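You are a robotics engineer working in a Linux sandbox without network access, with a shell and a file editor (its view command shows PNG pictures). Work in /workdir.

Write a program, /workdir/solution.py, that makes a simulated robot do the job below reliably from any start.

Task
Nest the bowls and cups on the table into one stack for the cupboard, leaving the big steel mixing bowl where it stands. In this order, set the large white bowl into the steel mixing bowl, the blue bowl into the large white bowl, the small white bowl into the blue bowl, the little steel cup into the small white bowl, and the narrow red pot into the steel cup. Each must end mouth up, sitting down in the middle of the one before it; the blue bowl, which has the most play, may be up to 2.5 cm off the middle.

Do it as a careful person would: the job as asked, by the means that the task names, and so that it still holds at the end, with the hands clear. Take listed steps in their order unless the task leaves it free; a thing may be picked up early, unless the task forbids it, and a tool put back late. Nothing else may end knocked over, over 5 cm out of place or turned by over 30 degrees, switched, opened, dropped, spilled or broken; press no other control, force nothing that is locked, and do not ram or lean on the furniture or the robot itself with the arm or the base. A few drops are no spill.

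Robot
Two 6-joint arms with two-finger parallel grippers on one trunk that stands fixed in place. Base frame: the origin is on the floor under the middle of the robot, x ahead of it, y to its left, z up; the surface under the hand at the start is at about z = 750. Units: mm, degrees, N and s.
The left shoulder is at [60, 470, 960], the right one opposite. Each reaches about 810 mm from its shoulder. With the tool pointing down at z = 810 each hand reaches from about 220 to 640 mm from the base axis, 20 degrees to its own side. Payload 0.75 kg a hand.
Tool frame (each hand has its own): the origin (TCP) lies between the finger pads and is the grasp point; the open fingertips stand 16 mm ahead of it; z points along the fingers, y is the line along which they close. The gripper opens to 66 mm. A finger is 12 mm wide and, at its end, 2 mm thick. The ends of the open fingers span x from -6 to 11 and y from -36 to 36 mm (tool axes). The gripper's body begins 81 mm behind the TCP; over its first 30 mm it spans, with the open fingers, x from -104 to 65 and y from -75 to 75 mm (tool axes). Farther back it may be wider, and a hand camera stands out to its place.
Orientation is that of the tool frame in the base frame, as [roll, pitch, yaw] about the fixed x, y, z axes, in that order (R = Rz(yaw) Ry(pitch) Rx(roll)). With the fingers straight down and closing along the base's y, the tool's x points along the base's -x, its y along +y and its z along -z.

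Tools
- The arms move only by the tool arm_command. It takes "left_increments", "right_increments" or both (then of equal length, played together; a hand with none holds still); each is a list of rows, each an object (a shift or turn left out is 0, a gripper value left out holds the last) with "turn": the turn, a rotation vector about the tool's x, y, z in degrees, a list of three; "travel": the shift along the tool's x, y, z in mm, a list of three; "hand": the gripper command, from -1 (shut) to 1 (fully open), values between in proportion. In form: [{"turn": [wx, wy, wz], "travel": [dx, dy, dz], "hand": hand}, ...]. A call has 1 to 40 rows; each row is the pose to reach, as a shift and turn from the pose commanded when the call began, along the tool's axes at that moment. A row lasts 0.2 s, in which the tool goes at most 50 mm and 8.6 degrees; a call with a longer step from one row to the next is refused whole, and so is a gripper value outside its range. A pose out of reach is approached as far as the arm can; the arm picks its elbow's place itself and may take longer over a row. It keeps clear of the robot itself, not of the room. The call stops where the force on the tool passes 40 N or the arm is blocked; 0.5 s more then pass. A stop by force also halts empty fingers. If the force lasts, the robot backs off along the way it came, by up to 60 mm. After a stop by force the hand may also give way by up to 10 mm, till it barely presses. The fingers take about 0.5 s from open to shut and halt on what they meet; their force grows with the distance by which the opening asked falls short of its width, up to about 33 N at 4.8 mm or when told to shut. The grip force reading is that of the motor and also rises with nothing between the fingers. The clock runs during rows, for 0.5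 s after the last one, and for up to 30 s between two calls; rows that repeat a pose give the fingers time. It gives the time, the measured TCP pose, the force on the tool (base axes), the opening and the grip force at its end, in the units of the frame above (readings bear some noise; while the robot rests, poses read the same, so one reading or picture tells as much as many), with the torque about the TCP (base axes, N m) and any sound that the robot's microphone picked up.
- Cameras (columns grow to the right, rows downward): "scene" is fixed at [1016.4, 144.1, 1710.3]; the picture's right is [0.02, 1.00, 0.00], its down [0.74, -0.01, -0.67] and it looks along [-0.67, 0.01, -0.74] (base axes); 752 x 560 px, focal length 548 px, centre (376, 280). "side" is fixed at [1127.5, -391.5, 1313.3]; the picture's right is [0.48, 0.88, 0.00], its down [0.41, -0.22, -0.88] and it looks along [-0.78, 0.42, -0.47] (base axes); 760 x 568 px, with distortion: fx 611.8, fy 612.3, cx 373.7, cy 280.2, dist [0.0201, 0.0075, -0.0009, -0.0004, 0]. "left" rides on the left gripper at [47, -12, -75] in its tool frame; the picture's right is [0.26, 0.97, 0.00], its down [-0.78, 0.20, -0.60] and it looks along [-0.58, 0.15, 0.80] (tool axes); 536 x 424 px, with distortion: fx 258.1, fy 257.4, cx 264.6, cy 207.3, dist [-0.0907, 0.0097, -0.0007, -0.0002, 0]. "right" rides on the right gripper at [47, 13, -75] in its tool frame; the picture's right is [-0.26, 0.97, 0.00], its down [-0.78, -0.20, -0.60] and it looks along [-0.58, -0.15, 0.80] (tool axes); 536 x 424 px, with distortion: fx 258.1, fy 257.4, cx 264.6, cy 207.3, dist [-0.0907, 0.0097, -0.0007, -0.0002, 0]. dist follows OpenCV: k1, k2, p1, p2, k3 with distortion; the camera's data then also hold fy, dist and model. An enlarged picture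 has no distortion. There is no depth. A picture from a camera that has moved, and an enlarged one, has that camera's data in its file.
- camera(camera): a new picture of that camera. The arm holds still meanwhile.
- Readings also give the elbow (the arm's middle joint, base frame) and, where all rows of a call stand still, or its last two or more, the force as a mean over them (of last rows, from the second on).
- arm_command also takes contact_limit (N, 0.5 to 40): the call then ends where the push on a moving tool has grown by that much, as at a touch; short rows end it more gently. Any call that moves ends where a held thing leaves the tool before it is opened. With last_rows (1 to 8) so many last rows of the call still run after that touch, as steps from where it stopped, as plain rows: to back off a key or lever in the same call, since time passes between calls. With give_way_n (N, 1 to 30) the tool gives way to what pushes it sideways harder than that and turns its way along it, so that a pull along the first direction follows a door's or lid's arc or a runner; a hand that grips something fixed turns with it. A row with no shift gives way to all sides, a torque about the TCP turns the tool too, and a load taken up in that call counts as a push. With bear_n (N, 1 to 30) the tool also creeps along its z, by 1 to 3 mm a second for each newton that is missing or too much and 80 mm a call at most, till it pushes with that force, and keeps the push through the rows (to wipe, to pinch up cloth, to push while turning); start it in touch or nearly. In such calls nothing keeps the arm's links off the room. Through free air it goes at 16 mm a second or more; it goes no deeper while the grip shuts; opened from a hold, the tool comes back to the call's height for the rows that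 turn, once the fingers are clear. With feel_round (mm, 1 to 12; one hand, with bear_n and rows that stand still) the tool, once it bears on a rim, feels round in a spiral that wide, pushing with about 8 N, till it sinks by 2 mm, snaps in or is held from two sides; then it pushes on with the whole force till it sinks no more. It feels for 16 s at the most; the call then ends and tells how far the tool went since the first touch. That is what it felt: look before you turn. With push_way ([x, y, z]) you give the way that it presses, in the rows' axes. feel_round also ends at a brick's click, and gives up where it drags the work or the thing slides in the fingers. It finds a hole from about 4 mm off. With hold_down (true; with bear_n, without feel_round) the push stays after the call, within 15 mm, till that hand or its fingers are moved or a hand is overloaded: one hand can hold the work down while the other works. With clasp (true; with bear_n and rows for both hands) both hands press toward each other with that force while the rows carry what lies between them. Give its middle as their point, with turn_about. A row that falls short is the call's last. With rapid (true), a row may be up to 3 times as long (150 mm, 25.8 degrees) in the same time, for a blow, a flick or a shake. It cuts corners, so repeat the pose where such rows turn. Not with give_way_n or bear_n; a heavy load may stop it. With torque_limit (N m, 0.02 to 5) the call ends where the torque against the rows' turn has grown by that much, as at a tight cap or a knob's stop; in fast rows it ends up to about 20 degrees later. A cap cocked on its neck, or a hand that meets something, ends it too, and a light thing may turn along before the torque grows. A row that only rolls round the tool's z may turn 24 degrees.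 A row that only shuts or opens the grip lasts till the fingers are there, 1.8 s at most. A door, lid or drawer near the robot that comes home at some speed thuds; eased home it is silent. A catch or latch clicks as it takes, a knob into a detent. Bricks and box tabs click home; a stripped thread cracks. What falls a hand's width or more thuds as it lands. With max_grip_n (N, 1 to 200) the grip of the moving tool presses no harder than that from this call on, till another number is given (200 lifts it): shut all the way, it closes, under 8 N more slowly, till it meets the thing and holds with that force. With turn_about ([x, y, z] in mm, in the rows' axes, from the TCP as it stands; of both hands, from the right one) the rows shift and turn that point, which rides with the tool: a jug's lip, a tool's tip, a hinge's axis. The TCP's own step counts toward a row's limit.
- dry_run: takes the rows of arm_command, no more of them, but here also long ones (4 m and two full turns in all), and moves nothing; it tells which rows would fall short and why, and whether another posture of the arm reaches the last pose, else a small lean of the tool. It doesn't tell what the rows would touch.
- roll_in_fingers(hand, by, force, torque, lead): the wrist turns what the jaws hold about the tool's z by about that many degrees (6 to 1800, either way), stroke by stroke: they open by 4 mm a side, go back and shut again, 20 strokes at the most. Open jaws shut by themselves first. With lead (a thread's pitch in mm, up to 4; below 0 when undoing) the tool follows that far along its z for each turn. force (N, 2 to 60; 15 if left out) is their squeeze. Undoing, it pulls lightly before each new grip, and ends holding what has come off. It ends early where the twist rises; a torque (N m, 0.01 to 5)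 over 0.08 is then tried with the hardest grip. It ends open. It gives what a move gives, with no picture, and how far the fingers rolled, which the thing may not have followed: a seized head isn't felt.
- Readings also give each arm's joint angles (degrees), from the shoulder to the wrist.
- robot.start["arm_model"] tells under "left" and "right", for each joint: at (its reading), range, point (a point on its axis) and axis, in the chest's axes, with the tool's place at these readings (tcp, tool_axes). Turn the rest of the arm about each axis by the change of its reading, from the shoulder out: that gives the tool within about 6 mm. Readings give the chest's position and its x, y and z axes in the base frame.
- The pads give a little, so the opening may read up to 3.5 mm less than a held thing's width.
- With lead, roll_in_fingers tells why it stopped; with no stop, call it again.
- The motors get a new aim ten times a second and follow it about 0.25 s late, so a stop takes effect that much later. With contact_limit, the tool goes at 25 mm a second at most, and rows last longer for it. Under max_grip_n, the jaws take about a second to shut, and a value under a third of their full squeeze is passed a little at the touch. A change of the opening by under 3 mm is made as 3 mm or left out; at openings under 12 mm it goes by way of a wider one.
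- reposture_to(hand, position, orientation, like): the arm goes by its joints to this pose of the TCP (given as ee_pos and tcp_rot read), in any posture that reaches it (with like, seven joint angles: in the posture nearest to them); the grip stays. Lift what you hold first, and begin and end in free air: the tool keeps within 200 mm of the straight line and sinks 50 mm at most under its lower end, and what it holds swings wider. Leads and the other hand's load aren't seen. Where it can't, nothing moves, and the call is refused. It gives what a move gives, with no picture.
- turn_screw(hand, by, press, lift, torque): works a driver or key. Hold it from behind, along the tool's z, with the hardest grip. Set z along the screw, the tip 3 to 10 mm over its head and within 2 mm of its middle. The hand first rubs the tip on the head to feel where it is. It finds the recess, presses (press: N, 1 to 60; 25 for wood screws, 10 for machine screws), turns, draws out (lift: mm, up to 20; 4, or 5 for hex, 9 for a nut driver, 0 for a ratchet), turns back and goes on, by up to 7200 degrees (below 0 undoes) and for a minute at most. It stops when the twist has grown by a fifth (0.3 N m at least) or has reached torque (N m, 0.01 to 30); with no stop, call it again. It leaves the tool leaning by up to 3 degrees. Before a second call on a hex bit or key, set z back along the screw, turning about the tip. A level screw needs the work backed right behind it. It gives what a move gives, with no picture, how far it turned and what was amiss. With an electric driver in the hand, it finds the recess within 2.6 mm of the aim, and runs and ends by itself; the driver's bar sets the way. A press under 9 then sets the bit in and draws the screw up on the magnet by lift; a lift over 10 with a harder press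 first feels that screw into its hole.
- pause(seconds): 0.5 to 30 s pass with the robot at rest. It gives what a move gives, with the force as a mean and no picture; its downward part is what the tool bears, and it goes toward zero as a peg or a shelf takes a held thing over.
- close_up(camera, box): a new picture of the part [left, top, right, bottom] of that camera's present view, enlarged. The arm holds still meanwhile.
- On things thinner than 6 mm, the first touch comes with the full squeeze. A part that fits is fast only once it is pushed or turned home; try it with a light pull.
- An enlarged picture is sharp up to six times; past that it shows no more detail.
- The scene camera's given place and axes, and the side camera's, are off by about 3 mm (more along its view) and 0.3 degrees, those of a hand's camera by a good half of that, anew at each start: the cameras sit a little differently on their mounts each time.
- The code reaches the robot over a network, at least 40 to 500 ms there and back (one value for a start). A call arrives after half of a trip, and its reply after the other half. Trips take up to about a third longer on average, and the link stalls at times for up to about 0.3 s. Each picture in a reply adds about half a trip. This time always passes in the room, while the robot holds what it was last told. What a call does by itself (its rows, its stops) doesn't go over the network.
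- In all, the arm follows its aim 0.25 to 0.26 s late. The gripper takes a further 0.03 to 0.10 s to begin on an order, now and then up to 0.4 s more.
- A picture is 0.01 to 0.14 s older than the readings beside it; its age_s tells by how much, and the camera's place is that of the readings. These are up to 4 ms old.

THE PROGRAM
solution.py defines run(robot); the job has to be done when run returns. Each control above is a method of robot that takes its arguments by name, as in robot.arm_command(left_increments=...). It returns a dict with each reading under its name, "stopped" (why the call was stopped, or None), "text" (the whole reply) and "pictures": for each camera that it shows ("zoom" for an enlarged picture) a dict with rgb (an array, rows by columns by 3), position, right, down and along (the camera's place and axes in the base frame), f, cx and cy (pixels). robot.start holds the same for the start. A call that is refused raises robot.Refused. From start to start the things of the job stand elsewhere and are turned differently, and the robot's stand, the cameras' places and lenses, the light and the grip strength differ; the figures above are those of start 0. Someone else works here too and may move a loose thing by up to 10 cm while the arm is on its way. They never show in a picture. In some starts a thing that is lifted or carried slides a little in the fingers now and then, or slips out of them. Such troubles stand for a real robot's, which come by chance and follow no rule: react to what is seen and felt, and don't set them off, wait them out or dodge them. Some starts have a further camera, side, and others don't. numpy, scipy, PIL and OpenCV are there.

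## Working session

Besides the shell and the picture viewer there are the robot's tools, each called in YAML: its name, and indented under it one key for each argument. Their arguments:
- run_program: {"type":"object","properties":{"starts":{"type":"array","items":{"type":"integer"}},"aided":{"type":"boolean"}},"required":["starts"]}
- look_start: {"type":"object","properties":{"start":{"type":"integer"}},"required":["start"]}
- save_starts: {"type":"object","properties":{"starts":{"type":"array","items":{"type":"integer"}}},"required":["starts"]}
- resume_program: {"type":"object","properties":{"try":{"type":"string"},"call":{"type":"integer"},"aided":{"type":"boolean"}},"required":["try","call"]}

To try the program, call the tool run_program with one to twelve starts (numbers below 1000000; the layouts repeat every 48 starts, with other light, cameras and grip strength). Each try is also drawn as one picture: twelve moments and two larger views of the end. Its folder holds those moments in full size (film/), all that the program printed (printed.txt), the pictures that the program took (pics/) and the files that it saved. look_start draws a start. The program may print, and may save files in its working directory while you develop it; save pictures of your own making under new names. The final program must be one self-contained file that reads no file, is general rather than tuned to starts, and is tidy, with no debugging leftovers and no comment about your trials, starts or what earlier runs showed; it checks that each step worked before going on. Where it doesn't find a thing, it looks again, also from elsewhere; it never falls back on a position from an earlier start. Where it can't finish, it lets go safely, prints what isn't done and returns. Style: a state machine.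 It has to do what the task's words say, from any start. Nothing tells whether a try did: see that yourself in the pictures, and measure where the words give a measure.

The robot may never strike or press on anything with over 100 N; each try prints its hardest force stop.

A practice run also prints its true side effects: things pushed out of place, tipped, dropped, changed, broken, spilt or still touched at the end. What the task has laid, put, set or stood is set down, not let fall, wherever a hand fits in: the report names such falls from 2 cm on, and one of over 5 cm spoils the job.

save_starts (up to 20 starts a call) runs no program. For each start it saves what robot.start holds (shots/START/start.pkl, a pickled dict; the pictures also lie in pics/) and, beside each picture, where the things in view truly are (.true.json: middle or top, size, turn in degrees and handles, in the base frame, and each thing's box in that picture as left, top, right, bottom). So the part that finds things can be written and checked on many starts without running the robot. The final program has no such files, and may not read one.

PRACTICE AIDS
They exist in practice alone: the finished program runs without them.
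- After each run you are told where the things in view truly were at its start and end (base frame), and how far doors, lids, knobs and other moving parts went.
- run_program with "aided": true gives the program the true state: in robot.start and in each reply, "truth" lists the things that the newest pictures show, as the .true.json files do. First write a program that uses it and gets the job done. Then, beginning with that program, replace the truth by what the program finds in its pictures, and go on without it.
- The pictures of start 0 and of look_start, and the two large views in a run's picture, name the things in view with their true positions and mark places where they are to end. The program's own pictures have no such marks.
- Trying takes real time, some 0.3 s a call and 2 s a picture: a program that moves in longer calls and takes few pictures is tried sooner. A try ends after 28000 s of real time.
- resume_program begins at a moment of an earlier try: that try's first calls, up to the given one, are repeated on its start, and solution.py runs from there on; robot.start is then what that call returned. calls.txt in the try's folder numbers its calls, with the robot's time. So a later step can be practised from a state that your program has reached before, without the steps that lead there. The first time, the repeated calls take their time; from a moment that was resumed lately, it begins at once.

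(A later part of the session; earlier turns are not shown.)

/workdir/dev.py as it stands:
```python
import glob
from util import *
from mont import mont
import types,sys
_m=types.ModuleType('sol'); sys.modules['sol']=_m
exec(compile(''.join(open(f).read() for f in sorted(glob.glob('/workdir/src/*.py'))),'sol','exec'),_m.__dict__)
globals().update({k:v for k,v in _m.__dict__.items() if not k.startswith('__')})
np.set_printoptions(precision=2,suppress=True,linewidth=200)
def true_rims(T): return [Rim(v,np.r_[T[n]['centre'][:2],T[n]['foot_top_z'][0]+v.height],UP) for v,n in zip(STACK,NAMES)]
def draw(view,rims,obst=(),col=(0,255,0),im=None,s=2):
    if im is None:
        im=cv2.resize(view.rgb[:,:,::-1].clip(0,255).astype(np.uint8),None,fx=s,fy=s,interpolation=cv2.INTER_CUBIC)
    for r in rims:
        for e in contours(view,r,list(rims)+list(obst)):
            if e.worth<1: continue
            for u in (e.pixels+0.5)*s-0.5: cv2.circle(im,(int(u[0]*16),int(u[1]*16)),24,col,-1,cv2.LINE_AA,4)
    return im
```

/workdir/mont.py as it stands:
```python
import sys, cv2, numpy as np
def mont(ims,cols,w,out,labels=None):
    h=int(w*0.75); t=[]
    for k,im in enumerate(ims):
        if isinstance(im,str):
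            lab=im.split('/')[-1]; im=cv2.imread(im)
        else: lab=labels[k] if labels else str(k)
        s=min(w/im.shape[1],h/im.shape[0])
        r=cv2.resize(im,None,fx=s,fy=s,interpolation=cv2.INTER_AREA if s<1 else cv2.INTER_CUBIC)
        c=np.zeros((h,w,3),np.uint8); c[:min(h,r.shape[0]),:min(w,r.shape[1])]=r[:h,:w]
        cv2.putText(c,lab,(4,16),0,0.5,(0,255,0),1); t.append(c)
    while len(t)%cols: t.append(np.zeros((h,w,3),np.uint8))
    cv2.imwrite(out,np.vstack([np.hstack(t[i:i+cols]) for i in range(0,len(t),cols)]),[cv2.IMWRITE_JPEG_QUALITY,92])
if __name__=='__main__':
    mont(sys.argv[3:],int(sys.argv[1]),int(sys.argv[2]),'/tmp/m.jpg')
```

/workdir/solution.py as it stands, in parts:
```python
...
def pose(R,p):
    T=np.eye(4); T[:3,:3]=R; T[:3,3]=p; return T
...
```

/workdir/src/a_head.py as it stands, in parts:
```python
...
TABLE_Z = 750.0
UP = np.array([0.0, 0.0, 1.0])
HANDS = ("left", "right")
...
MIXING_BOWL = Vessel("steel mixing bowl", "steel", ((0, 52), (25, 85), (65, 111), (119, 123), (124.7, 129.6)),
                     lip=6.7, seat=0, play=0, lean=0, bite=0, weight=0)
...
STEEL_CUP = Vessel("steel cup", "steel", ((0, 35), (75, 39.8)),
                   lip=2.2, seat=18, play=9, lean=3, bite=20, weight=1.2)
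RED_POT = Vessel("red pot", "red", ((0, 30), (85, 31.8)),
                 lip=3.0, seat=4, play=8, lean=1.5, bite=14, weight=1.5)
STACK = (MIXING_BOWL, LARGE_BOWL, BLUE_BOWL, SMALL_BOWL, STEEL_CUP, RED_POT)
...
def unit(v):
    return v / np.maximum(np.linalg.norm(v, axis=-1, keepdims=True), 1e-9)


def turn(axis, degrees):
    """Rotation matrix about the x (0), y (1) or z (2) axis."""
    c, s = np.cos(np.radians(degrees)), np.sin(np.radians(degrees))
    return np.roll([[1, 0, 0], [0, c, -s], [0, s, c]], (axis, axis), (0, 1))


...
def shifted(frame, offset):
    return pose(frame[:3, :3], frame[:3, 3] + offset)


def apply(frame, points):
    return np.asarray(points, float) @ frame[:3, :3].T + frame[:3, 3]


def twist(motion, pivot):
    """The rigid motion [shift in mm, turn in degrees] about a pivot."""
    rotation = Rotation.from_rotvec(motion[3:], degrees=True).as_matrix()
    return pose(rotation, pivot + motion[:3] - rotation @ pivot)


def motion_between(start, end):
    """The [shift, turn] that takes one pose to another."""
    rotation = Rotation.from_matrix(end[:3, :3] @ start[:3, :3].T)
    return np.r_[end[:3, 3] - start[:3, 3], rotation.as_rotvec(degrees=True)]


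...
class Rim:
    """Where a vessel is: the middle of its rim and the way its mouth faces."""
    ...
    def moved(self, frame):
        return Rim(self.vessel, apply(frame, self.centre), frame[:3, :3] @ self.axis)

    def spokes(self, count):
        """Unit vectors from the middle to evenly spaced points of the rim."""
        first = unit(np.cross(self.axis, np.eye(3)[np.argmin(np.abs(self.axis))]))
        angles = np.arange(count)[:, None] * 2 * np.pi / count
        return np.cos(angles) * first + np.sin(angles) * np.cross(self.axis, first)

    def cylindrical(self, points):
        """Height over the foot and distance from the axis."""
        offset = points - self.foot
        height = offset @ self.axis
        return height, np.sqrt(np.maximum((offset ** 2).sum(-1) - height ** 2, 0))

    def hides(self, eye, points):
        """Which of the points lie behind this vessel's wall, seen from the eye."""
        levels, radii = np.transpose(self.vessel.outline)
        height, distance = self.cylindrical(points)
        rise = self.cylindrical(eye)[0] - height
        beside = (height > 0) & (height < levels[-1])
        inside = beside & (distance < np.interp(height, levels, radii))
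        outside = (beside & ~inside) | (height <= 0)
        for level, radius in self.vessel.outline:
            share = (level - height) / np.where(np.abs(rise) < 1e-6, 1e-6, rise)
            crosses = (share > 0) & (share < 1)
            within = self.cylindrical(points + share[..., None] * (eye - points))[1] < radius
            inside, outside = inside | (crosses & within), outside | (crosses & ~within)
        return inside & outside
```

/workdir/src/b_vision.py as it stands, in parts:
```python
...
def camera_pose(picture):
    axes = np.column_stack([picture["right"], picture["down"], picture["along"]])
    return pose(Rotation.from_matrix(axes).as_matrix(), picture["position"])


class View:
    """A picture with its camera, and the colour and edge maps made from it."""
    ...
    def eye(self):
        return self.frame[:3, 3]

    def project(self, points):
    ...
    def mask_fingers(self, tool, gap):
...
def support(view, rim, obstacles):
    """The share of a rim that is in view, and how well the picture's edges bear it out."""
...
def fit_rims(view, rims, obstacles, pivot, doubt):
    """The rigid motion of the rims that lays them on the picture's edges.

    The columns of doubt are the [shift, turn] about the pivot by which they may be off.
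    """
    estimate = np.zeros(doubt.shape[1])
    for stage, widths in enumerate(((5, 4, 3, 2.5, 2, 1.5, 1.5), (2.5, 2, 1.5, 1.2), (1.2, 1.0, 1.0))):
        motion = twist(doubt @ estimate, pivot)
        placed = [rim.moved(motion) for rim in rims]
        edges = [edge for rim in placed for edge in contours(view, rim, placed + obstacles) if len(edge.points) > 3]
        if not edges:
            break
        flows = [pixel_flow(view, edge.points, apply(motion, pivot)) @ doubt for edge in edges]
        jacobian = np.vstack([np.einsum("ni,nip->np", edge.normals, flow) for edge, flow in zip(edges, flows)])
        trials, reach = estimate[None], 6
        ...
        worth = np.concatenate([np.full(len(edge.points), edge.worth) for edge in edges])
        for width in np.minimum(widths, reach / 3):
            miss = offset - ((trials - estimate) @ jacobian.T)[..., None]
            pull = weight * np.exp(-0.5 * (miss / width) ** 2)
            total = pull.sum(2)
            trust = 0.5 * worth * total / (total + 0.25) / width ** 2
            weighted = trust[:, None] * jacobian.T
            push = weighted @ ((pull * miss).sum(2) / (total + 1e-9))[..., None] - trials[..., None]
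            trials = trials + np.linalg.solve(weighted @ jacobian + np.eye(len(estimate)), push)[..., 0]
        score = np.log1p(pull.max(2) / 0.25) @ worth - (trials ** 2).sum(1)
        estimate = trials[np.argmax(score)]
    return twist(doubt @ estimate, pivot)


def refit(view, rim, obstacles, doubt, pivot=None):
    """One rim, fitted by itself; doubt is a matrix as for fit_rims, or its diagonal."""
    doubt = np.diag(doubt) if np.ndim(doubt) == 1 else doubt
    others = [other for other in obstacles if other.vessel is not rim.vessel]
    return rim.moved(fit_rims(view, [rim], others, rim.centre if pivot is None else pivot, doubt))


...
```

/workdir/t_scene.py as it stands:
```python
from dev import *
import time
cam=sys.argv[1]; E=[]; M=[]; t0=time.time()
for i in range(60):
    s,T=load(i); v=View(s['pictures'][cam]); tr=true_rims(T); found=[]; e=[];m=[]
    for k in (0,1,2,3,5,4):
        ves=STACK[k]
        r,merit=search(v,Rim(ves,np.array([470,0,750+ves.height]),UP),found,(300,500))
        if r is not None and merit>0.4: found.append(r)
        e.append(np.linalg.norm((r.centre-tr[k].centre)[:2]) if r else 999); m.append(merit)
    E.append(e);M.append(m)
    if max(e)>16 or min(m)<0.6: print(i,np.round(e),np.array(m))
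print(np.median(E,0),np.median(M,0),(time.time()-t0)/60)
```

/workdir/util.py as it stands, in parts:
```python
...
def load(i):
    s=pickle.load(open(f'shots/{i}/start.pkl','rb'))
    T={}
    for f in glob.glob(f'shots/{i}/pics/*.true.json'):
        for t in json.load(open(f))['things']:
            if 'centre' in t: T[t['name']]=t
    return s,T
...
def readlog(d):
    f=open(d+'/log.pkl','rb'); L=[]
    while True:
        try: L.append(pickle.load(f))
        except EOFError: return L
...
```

```bash
cd /workdir
cat > t_post.py <<'E'
from dev import *
for d in ('008_start9','008_start3'):
    L=readlog('runs/'+d); tr=true_rims({t['name']:t for t in L[0][3]['truth'] if 'centre' in t})
    for h in HANDS:
      for n,tag,k,o in L:
        if h+'_ee_pos' in o: last=o
        if h in o['pictures']:
            v=View(o['pictures'][h]); tool=pose(Rot.from_euler('xyz',last[h+'_tcp_rot'],degrees=True).as_matrix(),last[h+'_ee_pos'])
            v.mask_fingers(tool,last[h+'_finger_gap'])
            M=fit_rims(v,tr,[],tool[:3,3],np.diag([7,7,7,3,3,3.])); pl=[r.moved(M) for r in tr]
            su=np.array([support(v,r,pl) for r in pl]); q=su[:,0]@su[:,1]/(su[:,0].sum()+1e-6)
            m=motion_between(tool,np.linalg.inv(M)@tool)
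            print(d[-1],h[0],np.round(last[h+'_joint angles'])[[0,1,3,5,6]],'world',m.round(1),'tool',(m.reshape(2,3)@tool[:3,:3]).ravel().round(1),round(q,2),su[:,0].sum().round(1))
E
python3 t_post.py
```

```text
9 l [51. 11. 75. 94. 51.] world [-3.3  4.4  4.4  1.6 -0.2 -0.8] tool [ 3.4  4.5 -4.4 -1.6 -0.2  0.8] 0.91 1.9
9 l [ 48.  35.  56.  75. -90.] world [ 5.6  6.5  1.5  2.4  0.1 -1.1] tool [ 8.5 -0.7 -1.7  1.9  1.2  1.4] 0.97 1.5
9 l [ 44.  37.  53.  74. -90.] world [ 5.2  6.2  1.   2.4  0.3 -1.1] tool [ 8.1 -0.4 -0.9  1.9  1.2  1.5] 0.89 1.6
9 l [ 25.   5. 100.  60. -90.] world [ 1.6  5.2  2.5  2.2  0.7 -1.3] tool [ 5.4 -0.1 -2.6  1.6  1.3  1.7] 0.86 2.1
9 l [ 24.   7. 100.  60. -88.] world [ 1.3  5.4  2.5  2.2  0.8 -1.4] tool [ 5.5 -0.3 -2.6  1.5  1.3  1.7] 0.86 2.2
9 l [ 55. -13. 125.  60. -90.] world [ 6.   6.4  2.4  2.1 -0.4 -1.5] tool [ 8.6 -1.4 -2.7  1.5  1.3  1.7] 0.97 1.2
9 l [ 58. -13. 128.  62. -89.] world [ 6.6  5.1  4.2  2.6 -0.4 -1.6] tool [ 8.3 -0.4 -4.3  2.   1.6  1.7] 1.0 1.1
9 r [51. 14. 72. 95. 51.] world [ 1.  -1.  -0.3 -2.5 -3.4 -0.4] tool [-1.1 -1.   0.3  2.5 -3.4  0.4] 0.93 2.4
9 r [ 48.  35.  56.  75. -90.] world [ 1.3  2.8 -2.1 -2.5 -3.   0.3] tool [-0.9 -2.3  2.7  0.2  3.7 -1.2] 0.95 1.4
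9 r [ 47.  40.  55.  76. -90.] world [ 1.2  2.1 -2.2 -2.4 -3.1  0.5] tool [-0.7 -2.   2.5  0.4  3.8 -1.1] 0.96 1.3
9 r [ 25.   5. 100.  60. -90.] world [ 2.4  1.5  0.9 -3.5 -1.5  1.1] tool [-0.3 -2.9 -0.1 -0.2  3.4 -2.1] 0.95 2.2
9 r [ 27.   4. 101.  60. -90.] world [ 2.3  0.9  0.5 -3.4 -1.8  1.2] tool [ 0.3 -2.6  0.2  0.1  3.4 -2.1] 0.98 2.7
9 r [ 55. -14. 125.  60. -90.] world [ 4.1 -2.5 -2.3 -1.2 -3.4  1.4] tool [ 4.8  0.   2.4  1.   3.2 -1.9] 0.89 0.6
9 r [ 52. -11. 123.  58. -88.] world [ 1.2  0.8  1.4 -2.8 -3.2  0.7] tool [ 0.4 -1.6 -1.2 -0.1  4.1 -1.4] 0.61 0.5
3 l [-46.   2.  89.  90. -46.] world [0. 0. 0. 0. 0. 0.] tool [0. 0. 0. 0. 0. 0.] 0.0 0.0
3 l [ 48.  35.  57.  74. -90.] world [-1.  -2.4 -3.6 -0.8 -0.4  2. ] tool [-2.4  0.2  3.8 -0.9  0.2 -2. ] 0.91 1.6
3 l [ 44.  37.  53.  74. -90.] world [ 0.9 -2.9 -1.  -0.3 -0.   2. ] tool [-1.5  2.3  1.7 -0.2  0.3 -2. ] 0.96 1.5
3 l [ 25.   5. 100.  60. -90.] world [ 0.4 -4.3  0.3 -0.1 -0.2  2. ] tool [-3.7  2.2  0.2 -0.2  0.5 -2. ] 0.9 2.3
3 l [ 24.   7. 100.  61. -88.] world [ 0.5 -4.1 -0.  -0.1 -0.4  2. ] tool [-3.6  2.   0.4 -0.4  0.5 -2. ] 0.92 2.4
3 l [ 55. -14. 125.  60. -90.] world [-1.3 -3.1 -1.2 -0.3 -0.3  2. ] tool [-2.9  1.5  1.5 -0.4  0.3 -1.9] 0.91 1.1
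3 l [ 58. -13. 128.  62. -90.] world [-0.5 -3.   0.7  0.1  0.2  1.8] tool [-2.   2.3 -0.6  0.1 -0.  -1.8] 0.93 1.2
3 r [51. 13. 73. 95. 51.] world [-0.4 -1.8 -3.   0.2 -2.4  1.2] tool [ 0.3 -1.8  3.  -0.2 -2.4 -1.2] 0.94 2.8
3 r [ 48.  35.  56.  74. -90.] world [-1.8  6.1 -1.5 -0.6 -1.8  1.2] tool [-5.4 -2.9  2.2  0.8  1.4 -1.5] 0.98 1.7
3 r [ 47.  41.  54.  76. -90.] world [-1.3  5.  -0.3 -0.8 -1.8  1.3] tool [-4.3 -2.8  0.5  0.7  1.7 -1.5] 0.97 1.0
3 r [ 25.   5. 100.  60. -90.] world [ 1.   4.2 -1.1 -1.2 -1.6  1.6] tool [-3.4 -2.3  1.7  0.9  1.2 -2. ] 0.99 2.9
3 r [ 27.   5. 101.  60. -90.] world [ 0.5  4.  -1.4 -1.1 -1.7  1.6] tool [-3.3 -1.9  1.8  1.1  1.3 -2. ] 0.98 3.1
3 r [ 55. -13. 125.  60. -89.] world [ 0.9  5.7 -0.1 -0.7 -1.1  1.8] tool [-2.5 -5.1  0.9  0.1  1.  -2. ] 0.98 0.6
3 r [ 52. -10. 123.  58. -88.] world [ 0.2  3.  -4.1  0.6 -1.7  1.7] tool [-1.7 -1.7  4.5  1.5  0.6 -1.9] 0.92 0.5
```

```bash
cd /workdir && python3 - <<'E'
s=open('src/b_vision.py').read()
s=s.replace('''    """The rigid motion of the rims that lays them on the picture's edges.

    The columns of doubt are the [shift, turn] about the pivot by which they may be off.
    """
    estimate = np.zeros(doubt.shape[1])
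''','''    """The [shift, turn] about the pivot that lays the rims on the picture's edges, and its covariance.

    The columns of doubt are the motions by which they may be off, one standard deviation each.
    """
    estimate, stiffness = np.zeros(doubt.shape[1]), np.eye(doubt.shape[1])
''')
s=s.replace('''            trials = trials + np.linalg.solve(weighted @ jacobian + np.eye(len(estimate)), push)[..., 0]
        score = np.log1p(pull.max(2) / 0.25) @ worth - (trials ** 2).sum(1)
        estimate = trials[np.argmax(score)]
    return twist(doubt @ estimate, pivot)
''','''            normal = weighted @ jacobian + np.eye(len(estimate))
            trials = trials + np.linalg.solve(normal, push)[..., 0]
        best = np.argmax(np.log1p(pull.max(2) / 0.25) @ worth - (trials ** 2).sum(1))
        estimate, stiffness = trials[best], normal[best]
    return doubt @ estimate, doubt @ np.linalg.solve(stiffness, doubt.T)
''')
s=s.replace('''    return rim.moved(fit_rims(view, [rim], others, rim.centre if pivot is None else pivot, doubt))''','''    pivot = rim.centre if pivot is None else pivot
    return rim.moved(twist(fit_rims(view, [rim], others, pivot, doubt)[0], pivot))''')
open('src/b_vision.py','w').write(s)
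s=open('src/a_head.py').read()
s=s.replace('''    def hides(self, eye''','''    def distance(self, points):
        """The least distance of the points from this vessel's wall."""
        levels, radii = np.transpose(self.vessel.outline)
        wall = np.linspace(0, levels[-1], 12)
        height, distance = self.cylindrical(points)
        return float(np.hypot(height[:, None] - wall, distance[:, None] - np.interp(wall, levels, radii)).min())

    def hides(self, eye''')
open('src/a_head.py','w').write(s)
E
cat > src/c_arm.py <<'E'

# ------------------------------------------------------------------- the arms

SHOULDER = np.array([60.0, -470.0, 960.0])    # of the right arm; the left one is its mirror image
UPPER_ARM = np.array([60.0, 0.0, 300.0])
FOREARM, WRIST_TO_TCP = 300.0, 199.8
REACH = 600.0                                 # shoulder to wrist, short of a straight elbow
JOINT_RANGE = np.array([[-60, -60, 22, -120, 8, -171], [120, 68, 172, 120, 122, 171]])
COMPLIANCE = np.array([0, 0.33, 0.25, 1.0, 1.0, 1.0])    # degrees for each N m of load
PARKED = np.array([-20.0, -25.0, 110.0, 0.0, 90.0, -90.0])


class Trouble(Exception):
    """A step did not go as it should."""


def forward(joints):
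    """Tool pose of the right arm."""
    upper = turn(2, joints[0]) @ turn(1, joints[1])
    fore = upper @ turn(1, joints[2] - 90)
    tool = fore @ turn(0, joints[3]) @ turn(1, joints[4]) @ turn(0, joints[5]) @ turn(1, 90)
    return pose(tool, SHOULDER + upper @ UPPER_ARM + FOREARM * fore[:, 0] + WRIST_TO_TCP * tool[:, 2])


def wrist_of(tool):
    return tool[:3, 3] - WRIST_TO_TCP * tool[:3, 2] - SHOULDER


def inverse(tool):
    """Joint angles of the right arm, elbow up."""
    wrist = wrist_of(tool)
    upper, span = np.linalg.norm(UPPER_ARM), np.linalg.norm(wrist)
    cosines = [(upper ** 2 + span ** 2 - FOREARM ** 2) / (2 * upper * span),
               (upper ** 2 + FOREARM ** 2 - span ** 2) / (2 * upper * FOREARM), wrist[2] / span]
    at_shoulder, at_elbow, from_above = np.degrees(np.arccos(np.clip(cosines, -1, 1)))
    waist, crook = np.degrees(np.arctan2([wrist[1], UPPER_ARM[0]], [wrist[0], UPPER_ARM[2]]))
    shoulder, elbow = from_above - at_shoulder - crook, 180 - at_elbow + crook
    rest = (turn(2, waist) @ turn(1, shoulder + elbow - 90)).T @ tool[:3, :3] @ turn(1, -90)
    hand = np.arctan2([rest[1, 0], np.hypot(*rest[0, 1:]), rest[0, 1]], [-rest[2, 0], rest[0, 0], rest[0, 2]])
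    return np.r_[waist, shoulder, elbow, np.degrees(hand)]


def joint_room(joints):
    """Degrees to the nearest end of a joint's working range."""
    return float(np.minimum(joints - JOINT_RANGE[0], JOINT_RANGE[1] - joints).min())


def joint_path(start, end, shares):
    """Joints on the way on which the wrist swings about the waist and a level load stays level."""
    tools = [forward(np.r_[0, joints[1:]]) for joints in (start, end)]
    wrists = [wrist_of(tool) for tool in tools]
    whole_turn = motion_between(*tools)[3:]
    path = []
    for share in shares:
        rotation = Rotation.from_rotvec(share * whole_turn, degrees=True).as_matrix() @ tools[0][:3, :3]
        wrist = wrists[0] + share * (wrists[1] - wrists[0])
        joints = inverse(pose(rotation, SHOULDER + wrist + WRIST_TO_TCP * rotation[:, 2]))
        path.append(np.r_[start[0] + share * (end[0] - start[0]), joints[1:]])
    return np.array(path)


class Arm:
    """One arm: where its hand truly is, and moves that allow for its soft, sticking joints."""

    def __init__(self, robot, hand):
        self.robot, self.hand = robot, hand
        self.side = 1 if hand == "left" else -1
        self.read(robot.start)
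        self.commanded = self.joints.copy()
        self.in_step = False    # whether the commanded joints are known for certain
        self.camera_mount = np.linalg.inv(self.as_read(self.joints)) @ camera_pose(robot.start["pictures"][hand])
        # What the readings miss: joint offsets, a shift along the tool's axes, and a drifting [shift, turn].
        self.errors = np.zeros(15)
        self.covariance = np.diag(np.r_[0.4, 0.4, 0.8, 1.5, 1.5, 2.5, [3.5] * 3, 6, 6, 2, [1.0] * 3] ** 2)
        self.looked_from = self.tool
        self.extra_lag = {1: np.zeros(6), -1: np.zeros(6)}
        self.held = None    # Rim, in the tool frame

    def mirrored(self, frame):
        mirror = np.diag([1, -self.side, 1, 1])
        return mirror @ frame @ mirror

    def as_read(self, joints):
        return self.mirrored(forward(joints))

    def true_pose(self, joints, errors):
        tool = self.as_read(joints + errors[:6])
        tool = shifted(tool, tool[:3, :3] @ errors[6:9])
        return twist(errors[9:], tool[:3, 3]) @ tool

    @property
    def tool(self):
        return self.true_pose(self.joints, self.errors)

    def plain(self, tool):
        """A true tool pose as the right arm's links would have to make it."""
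        tool = twist(-self.errors[9:], tool[:3, 3]) @ tool
        return self.mirrored(shifted(tool, -tool[:3, :3] @ self.errors[6:9]))

    def joints_for(self, tool):
        return inverse(self.plain(tool)) - self.errors[:6]

    def within_reach(self, tool):
        """The pose itself, or drawn in toward the shoulder, at its height, till the arm reaches it."""
        wrist = wrist_of(self.plain(tool)) * [1, -self.side, 1]
        excess = np.hypot(*wrist[:2]) - np.sqrt(REACH ** 2 - wrist[2] ** 2)
        return shifted(tool, -max(excess, 0) * unit(wrist * [1, 1, 0]))

    def pose_doubt(self):
        """Covariance of the tool's [shift, turn], and how that depends on the errors."""
        tool = self.tool
        gone = np.linalg.norm(motion_between(self.looked_from, tool) * [1, 1, 1, 3, 3, 3])
        self.looked_from = tool
        self.unsettle(np.array([2.5, 2.5, 1.5, 0.4, 0.4, 0.3]) * np.clip(np.sqrt(gone / 200), 0.35, 1))
        sensitivity = np.column_stack([motion_between(tool, self.true_pose(self.joints, self.errors + 0.1 * nudge))
                                       for nudge in np.eye(15)]) * 10
        return sensitivity @ self.covariance @ sensitivity.T, sensitivity

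    def unsettle(self, spread):
        self.covariance[9:, 9:] += np.diag(np.square(spread))

    def learn(self, motion, after, before, sensitivity):
        """Take in a picture's word that the tool lies off by this motion."""
        gain = self.covariance @ sensitivity.T @ np.linalg.inv(before)
        self.errors += gain @ motion
        self.covariance -= 0.97 * gain @ (before - after) @ gain.T

    def read(self, reply):
        rotation = Rotation.from_euler("xyz", reply[self.hand + "_tcp_rot"], degrees=True).as_matrix()
        self.joints = inverse(self.mirrored(pose(rotation, reply[self.hand + "_ee_pos"])))
        self.gap = reply[self.hand + "_finger_gap"]

    def view(self):
        """A new picture from this hand's camera."""
        view = View(self.robot.camera(camera=self.hand)["pictures"][self.hand])
        self.joints = inverse(self.mirrored(view.frame @ np.linalg.inv(self.camera_mount)))
        view.frame = self.tool @ self.camera_mount
        view.mask_fingers(self.tool, self.gap)
        return view

    def usual_lag(self, joints, way):
        """Reading less command for joints that last turned this way (1 or -1)."""
        tool = self.as_read(joints)
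        lag = -0.13 * way * np.ones(6)
        lag[1:3] = (0.1, 0.05) if way > 0 else (0.8 + np.hypot(*wrist_of(forward(joints))[:2]) / 300, 0.77)
        if self.held:
            rise = [apply(self.as_read(joints + nudge) - tool, self.held.centre)[2] for nudge in np.eye(6)]
            torque = -self.held.vessel.weight * np.degrees(rise) / 1000
            lag += COMPLIANCE * (torque - 0.35 * way * np.abs(torque))
        return lag

    def play(self, commands, gap=None):
        """Send joint commands as rows, with rows put between those that lie too far apart."""
        steps = [self.commanded]
        for joints in commands:
            motion = motion_between(self.as_read(steps[-1]), self.as_read(joints))
            parts = int(max(np.linalg.norm(motion[:3]) / 45, np.linalg.norm(motion[3:]) / 7.8)) + 1
            steps.extend(np.linspace(steps[-1], joints, parts + 1)[1:])
        for first in range(1, len(steps), 40):
            origin, rows = np.linalg.inv(self.as_read(self.commanded)), []
            for joints in steps[first:first + 40]:
                motion = motion_between(np.eye(4), origin @ self.as_read(joints))
                rows.append({"travel": motion[:3].tolist(), "turn": motion[3:].tolist()})
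            if gap is not None:
                rows[0]["hand"] = gap / 33 - 1
            reply = self.robot.arm_command(**{self.hand + "_increments": rows})
            self.read(reply)
            self.commanded = joints
            if reply["stopped"] or "out of reach" in reply["text"]:
                self.commanded, self.in_step = self.joints.copy(), False
                raise Trouble(f"the {self.hand} arm stopped: {reply['stopped'] or 'out of reach'}")

    def go(self, goal, pace, gap=None):
        """One eased move to these joints, at about pace mm a row."""
        motion = motion_between(forward(self.joints), forward(goal))
        rows = int(max(np.linalg.norm(motion[:3]) / pace, np.linalg.norm(motion[3:]) / min(pace / 4, 6))) + 1
        shares = np.linspace(0, 1, rows + 1)
        path = joint_path(self.joints, goal, shares - 0.08 * np.sin(2 * np.pi * shares))
        if joint_room(path) < min(joint_room(self.joints), 0) - 3.5:
            raise Trouble(f"the {self.hand} arm cannot go there")
        commands, ways, turned_at = [], np.zeros(6), path[0]
        lag = self.joints - self.commanded
        for joints in path[1:]:
            turning = np.abs(joints - turned_at) > [0.05, 0.08, 0.12, 0.15, 0.15, 0.3]
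            ways = np.where(turning, np.sign(joints - turned_at), ways)
            turned_at = np.where(turning, joints, turned_at)
            for way in (1, -1):
                lag = np.where(ways == way, self.usual_lag(joints, way) + self.extra_lag[way], lag)
            commands.append(joints - lag)
        # The first row takes up the slack of joints that reverse, so that all set off together.
        self.play([commands[0] - (path[1] - path[0])] + commands + [commands[-1]], gap)
        for way in (1, -1):
            missed = np.where(ways == way, self.joints - goal, 0)
            self.extra_lag[way] = np.clip(self.extra_lag[way] + 0.8 * missed, -2.5, 2.5)

    def move(self, tool, pace=30, within=None, gap=None):
        """Bring the hand to a true pose; with within (mm), trim till it is that near."""
        goal = self.joints_for(tool)
        self.go(goal, pace, gap)
        for _ in range(3):
            if within is None or np.linalg.norm(motion_between(self.tool, tool)) < within:
                break
            self.go(goal, pace)

    def set_gap(self, gap):
        self.play([self.commanded] * 2, gap)

    def take_load(self, held):
        """Note that a vessel (or None) now hangs in the fingers."""
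        weight = (held or self.held).vessel.weight
        self.unsettle(weight * np.array([0.3, 0.3, 0.7, 0.2, 0.2, 0.05]))
        self.held = held
        self.extra_lag = {1: np.zeros(6), -1: np.zeros(6)}

    def get_in_step(self):
        """In free air: make the commanded pose known again, by one move to a pose given outright."""
        if not self.in_step:
            goal = self.joints - self.usual_lag(self.joints, -1)
            tool = self.as_read(goal)
            angles = Rotation.from_matrix(tool[:3, :3]).as_euler("xyz", degrees=True)
            self.read(self.robot.reposture_to(hand=self.hand, position=tool[:3, 3].tolist(), orientation=angles.tolist(),
                                              like=np.insert(goal, 2, 0).tolist()))
            self.commanded, self.in_step = goal, True
            self.extra_lag = {1: np.zeros(6), -1: np.zeros(6)}

E
cat > src/d_plan.py <<'E'

# ------------------------------------------------------------------- planning

STACK_TOP = TABLE_Z + MIXING_BOWL.height
CARRY_Z = STACK_TOP + 28     # of a carried vessel's foot
TRAVEL_Z = STACK_TOP + 70    # of the TCP of an empty hand
SHELF_EDGE_X, SHELF_TOP_Z = 175.0, 838.0    # the robot's own shelf, which bears the arms
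OPENING = 30.0

BODY = np.array([(x, y, -81) for x in (-30, 0, 30) for y in range(-75, 76, 15)]
                + [(x, y, -81) for x in (48, 65) for y in (-25, 0, 25)]
                + [(x, y, z) for x, z in ((-50, -105), (-70, -104), (-87, -98), (-104, -92)) for y in (-24, 0, 24)],
                float)


def clearance(tool, rims, gap):
    """Least distance of the hand from these vessels, the table and the robot's shelf and arm bases."""
    fingers = [(x, side * (gap / 2 + thickness), z)
               for z, least, most, thickness in FINGER for x in (least, most) for side in (1, -1)]
    points = apply(tool, np.vstack([BODY, fingers]) if gap else BODY)
    x, y, z = points.T
    from_base = np.hypot(x - SHOULDER[0], np.abs(y) + SHOULDER[1])
    fixed = [np.hypot(np.maximum(beside, 0), np.maximum(above, 0)).min()
             for beside, above in ((x - SHELF_EDGE_X, z - SHELF_TOP_Z), (from_base - 115, z - SHELF_TOP_Z - 12),
                                   (from_base - 85, z - SHOULDER[2]), (0 * x, z - TABLE_Z))]
    return min(fixed + [rim.distance(points) for rim in rims])


@dataclass(frozen=True, eq=False)
class Pinch:
    """A way to take a vessel by its wall."""
    arm: Arm
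    outward: np.ndarray    # from the vessel's middle toward the fingers
    swing: float           # degrees by which the fingers slant along the wall, which adds reach

    def wall(self, rim):
        """The pinched point of the rim, and the axes of a hand that points straight down the wall."""
        vessel = rim.vessel
        outward = unit(self.outward - (self.outward @ rim.axis) * rim.axis)
        down = -unit(rim.axis + np.tan(np.radians(vessel.lean)) * outward)
        along = self.arm.side * np.cross(outward, rim.axis)
        return pose(np.column_stack([along, np.cross(down, along), down]),
                    rim.centre + (0.985 * vessel.radius - vessel.lip / 2) * outward)

    def tool(self, rim, clear=None):
        """The tool pose that holds the rim or, with clear, has its fingertips that far over it."""
        bite = rim.vessel.bite
        slant = turn(1, self.swing)
        tips = np.array([0.6 * bite * np.tan(np.radians(self.swing)), 0, bite if clear is None else -clear])
        return self.wall(rim) @ pose(slant, tips - FINGER[0][0] * slant[:, 2])

    def lookout(self, rim):
        """Where the hand stops on its way to look at the vessel."""
        tool = self.tool(rim, clear=20)
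        return self.arm.within_reach(shifted(tool, max(TRAVEL_Z - tool[2, 3], 70) * UP))


def seat_in(container, vessel, height=0.0):
    """The rim of a vessel that sits in the middle of the container, or is that much higher."""
    return Rim(vessel, container.foot + (vessel.seat + vessel.height + height) * container.axis, container.axis)


def entry_height(vessel):
    """From this height over its seat down, a vessel has to be on the container's axis."""
    return STEEL_CUP.height + 12 if vessel is RED_POT else 45


def carried_to(tool, held, goal, spin=0.0):
    """The tool pose, turned least from this one and then spun about the goal's axis, that brings the held rim there."""
    rim = held.moved(tool)
    upright = Rotation.align_vectors([goal.axis], [rim.axis])[0]
    rotation = (Rotation.from_rotvec(spin * goal.axis, degrees=True) * upright).as_matrix()
    return pose(rotation, goal.centre - rotation @ rim.centre) @ tool


def strain(arm, tools, room):
    """A cost for working at these poses with this much room round the hand; infinite where it can't be done."""
    joints = np.array([arm.joints_for(tool) for tool in tools])
    if joint_room(joints) < 0 or room < 5:
        return np.inf
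    return (max(45 - joints[:, 2].min(), 0) ** 2 / 15 + max(joints[:, 2].max() - 155, 0)
            + max(25 - joints[:, 4].min(), 0) + max(10 - joint_room(joints), 0) * 2
            + np.abs(joints[:, 3]).max() / 10 + max(30 - room, 0) ** 2 / 10)


def plan_setting(arm, tool, held, seat, rims):
    """The cost and the tool pose of the best way to set the held vessel on its seat."""
    options = []
    for spin in range(-180, 180, 8):
        there = carried_to(tool, held, seat, spin)
        poses = [there, shifted(there, entry_height(seat.vessel) * seat.axis)]
        if joint_room(arm.joints_for(poses[1])) >= 0:
            roll = abs(arm.joints_for(there)[5] + 90)
            options.append((strain(arm, poses, clearance(there, rims, 0)) + roll / 10, there))
    return min(options, key=lambda option: option[0], default=(np.inf, None))


def plan_pinches(arms, rim, seat, rims):
    """The ways to take this vessel to its seat, best first."""
    others = [other for other in rims if other.vessel is not rim.vessel]
    apart = [other for other in others if other.cylindrical(rim.centre)[1] > other.vessel.radius]
    options = []
    for arm in arms:
        for swing in range(0, 43, 6):
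            sample = Pinch(arm, seat.spokes(1)[0], swing).tool(seat)
            held = seat.moved(np.linalg.inv(sample))
            cost, there = plan_setting(arm, sample, held, seat, others)
            if np.isinf(cost):
                continue
            cost += abs(swing - (24 if rim.vessel.radius < 50 else 0)) * 0.7
            for outward in rim.spokes(36):
                pinch = Pinch(arm, outward, swing)
                tool = pinch.tool(rim)
                joints, final = arm.joints_for(tool), arm.joints_for(there)
                if joint_room(joints) < 0:
                    continue
                room = min(clearance(tool, others, 0), clearance(tool, apart, OPENING))
                total = cost + strain(arm, [tool, pinch.tool(rim, clear=30)], room) + abs(final[5] - joints[5]) / 30
                if np.isfinite(total) and joint_room(joint_path(joints, final, np.linspace(0, 1, 12))) >= 0:
                    options.append((total, pinch))
    return [pinch for _, pinch in sorted(options, key=lambda option: option[0])]

E
cat > t_plan.py <<'E'
from dev import *
import time
class R: pass
seen=set()
for i in [0,1,3,6,9,23,26,28,39,40,41,42]:
    s,T=load(i); r=R(); r.start=s; arms=[Arm(r,h) for h in HANDS]; rims=true_rims(T); t=time.time(); out=f'{i} {rims[0].centre[:2]}\n'
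    for k in range(1,6):
        seat=seat_in(rims[k-1],STACK[k]); P=plan_pinches(arms,rims[k],seat,rims); oth=rims[:k]+rims[k+1:]
        if not P: out+='   NONE\n'
        else:
            p=P[0]; tool=p.tool(rims[k]); c,there=plan_setting(p.arm,tool,rims[k].moved(np.linalg.inv(tool)),seat,oth)
            if i in (26,41,39,9) or c>40: out+=f'   {k} {p.arm.hand[0]} sw{p.swing} {p.arm.joints_for(tool).astype(int)} cl{clearance(tool,oth,30):.0f} -> {p.arm.joints_for(there).astype(int)} cl{clearance(there,oth,0):.0f} c{c:.0f}\n'
        rims[k]=seat
    print(out,round(time.time()-t,1),end=' | ')
L=readlog('runs/007_start9'); ims=[]
for n,tag,k,o in L:
    if 'left_ee_pos' in o: last=o
    if tag in('serving bowl:down','fruit bowl:set','dosing cup:down') and 'zoom' in o['pictures']:
        h='left' if 'serv' in tag else 'right'; v=View(o['pictures']['zoom']); tool=pose(Rot.from_euler('xyz',last[h+'_tcp_rot'],degrees=True).as_matrix(),last[h+'_ee_pos'])
        im=(255*(v.rgb[:,:,::-1]/255)**0.6).astype(np.uint8).copy()
        for u in v.project(apply(tool,np.vstack([BODY,[[0,0,16]]]))): cv2.circle(im,(int(u[0]),int(u[1])),2,(0,255,0),-1)
        ims.append(im)
mont(ims,3,640,'/tmp/m.jpg')
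E
python3 t_plan.py
```

```text
0 [480. -50.]
 5.6 | 1 [480.  50.]
 4.4 | 3 [530.   0.]
 5.5 | 6 [480.   0.]
 4.6 | 9 [480.   0.]
   1 l sw0 [ 26  14 114  -2  39 -82] cl81 -> [ 48  34  80   0  53 -89] cl54 c0
   2 r sw0 [ 25  21 112   1  33 -95] cl46 -> [ 47  41  72   0  53 -92] cl24 c4
   3 l sw0 [  46    3  140   14   27 -135] cl39 -> [ 47  42  67   1  58 -94] cl39 c1
   4 r sw24 [  68   31   95  -10   29 -152] cl25 -> [ 54  51  49 -24  73 -92] cl32 c3
   5 r sw24 [ 44  11 127   0  65   4] cl30 -> [  52   45   56  -20   63 -120] cl51 c5
 4.5 | 23 [480.   0.]
 4.7 | 26 [580.   0.]
   1 l sw0 [ 20  29  90   0  48 -89] cl71 -> [ 42  49  51   0  66 -87] cl54 c0
   2 r sw0 [ 22  34  88   0  44 -86] cl46 -> [ 42  60  35   0  71 -87] cl24 c30
   3 l sw18 [ 41  12 128 -32  25 -78] cl49 -> [  42   57   40  -11   63 -114] cl27 c12
   4 r sw36 [  57   35   94  -46   26 -103] cl47 -> [  43   55   46  -18   46 -142] cl10 c47
   5 r sw42 [43 39 84  0 97  3] cl67 -> [  43   50   53  -19   36 -148] cl14 c34
 2.3 | 28 [530. -50.]
 3.7 | 39 [480.  50.]
   1 l sw0 [ 18  11 118   0  37 -91] cl81 -> [ 44  28  91   1  48 -94] cl54 c1
   2 r sw0 [ 31  24 106   0  35 -87] cl46 -> [ 51  49  56   0  61 -88] cl24 c3
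   3 l sw0 [ 54  10 129 -11  49  52] cl39 -> [ 45  35  80   0  52 -88] cl39 c0
   4 l sw24 [67 48 62  0 92  8] cl27 -> [ 52  41  67 -25  65 -89] cl32 c3
   5 l sw24 [  74   41   74  -12   42 -148] cl32 -> [ 52  45  56 -24  76 -87] cl51 c3
 4.0 | 40 [530.  50.]
 3.5 | 41 [430.   0.]
   1 l sw0 [ 25   8 124   1  35 -95] cl81 -> [ 52  28  90   0  49 -87] cl54 c0
   2 r sw0 [ 29  15 123   0  28 -91] cl46 -> [ 52  35  83   0  48 -87] cl24 c4
   3 l sw0 [  40   -2  147   17   26 -144] cl29 -> [ 51  35  79   0  52 -90] cl39 c0
   4 r sw12 [  67   22  109   -4   36 -149] cl24 -> [ 55  44  59 -12  72 -93] cl58 c2
   5 r sw24 [ 36   8 131  18  59  34] cl28 -> [ 58  43  60 -24  70 -95] cl51 c3
 4.3 | 42 [480. -50.]
 4.1 | 
```

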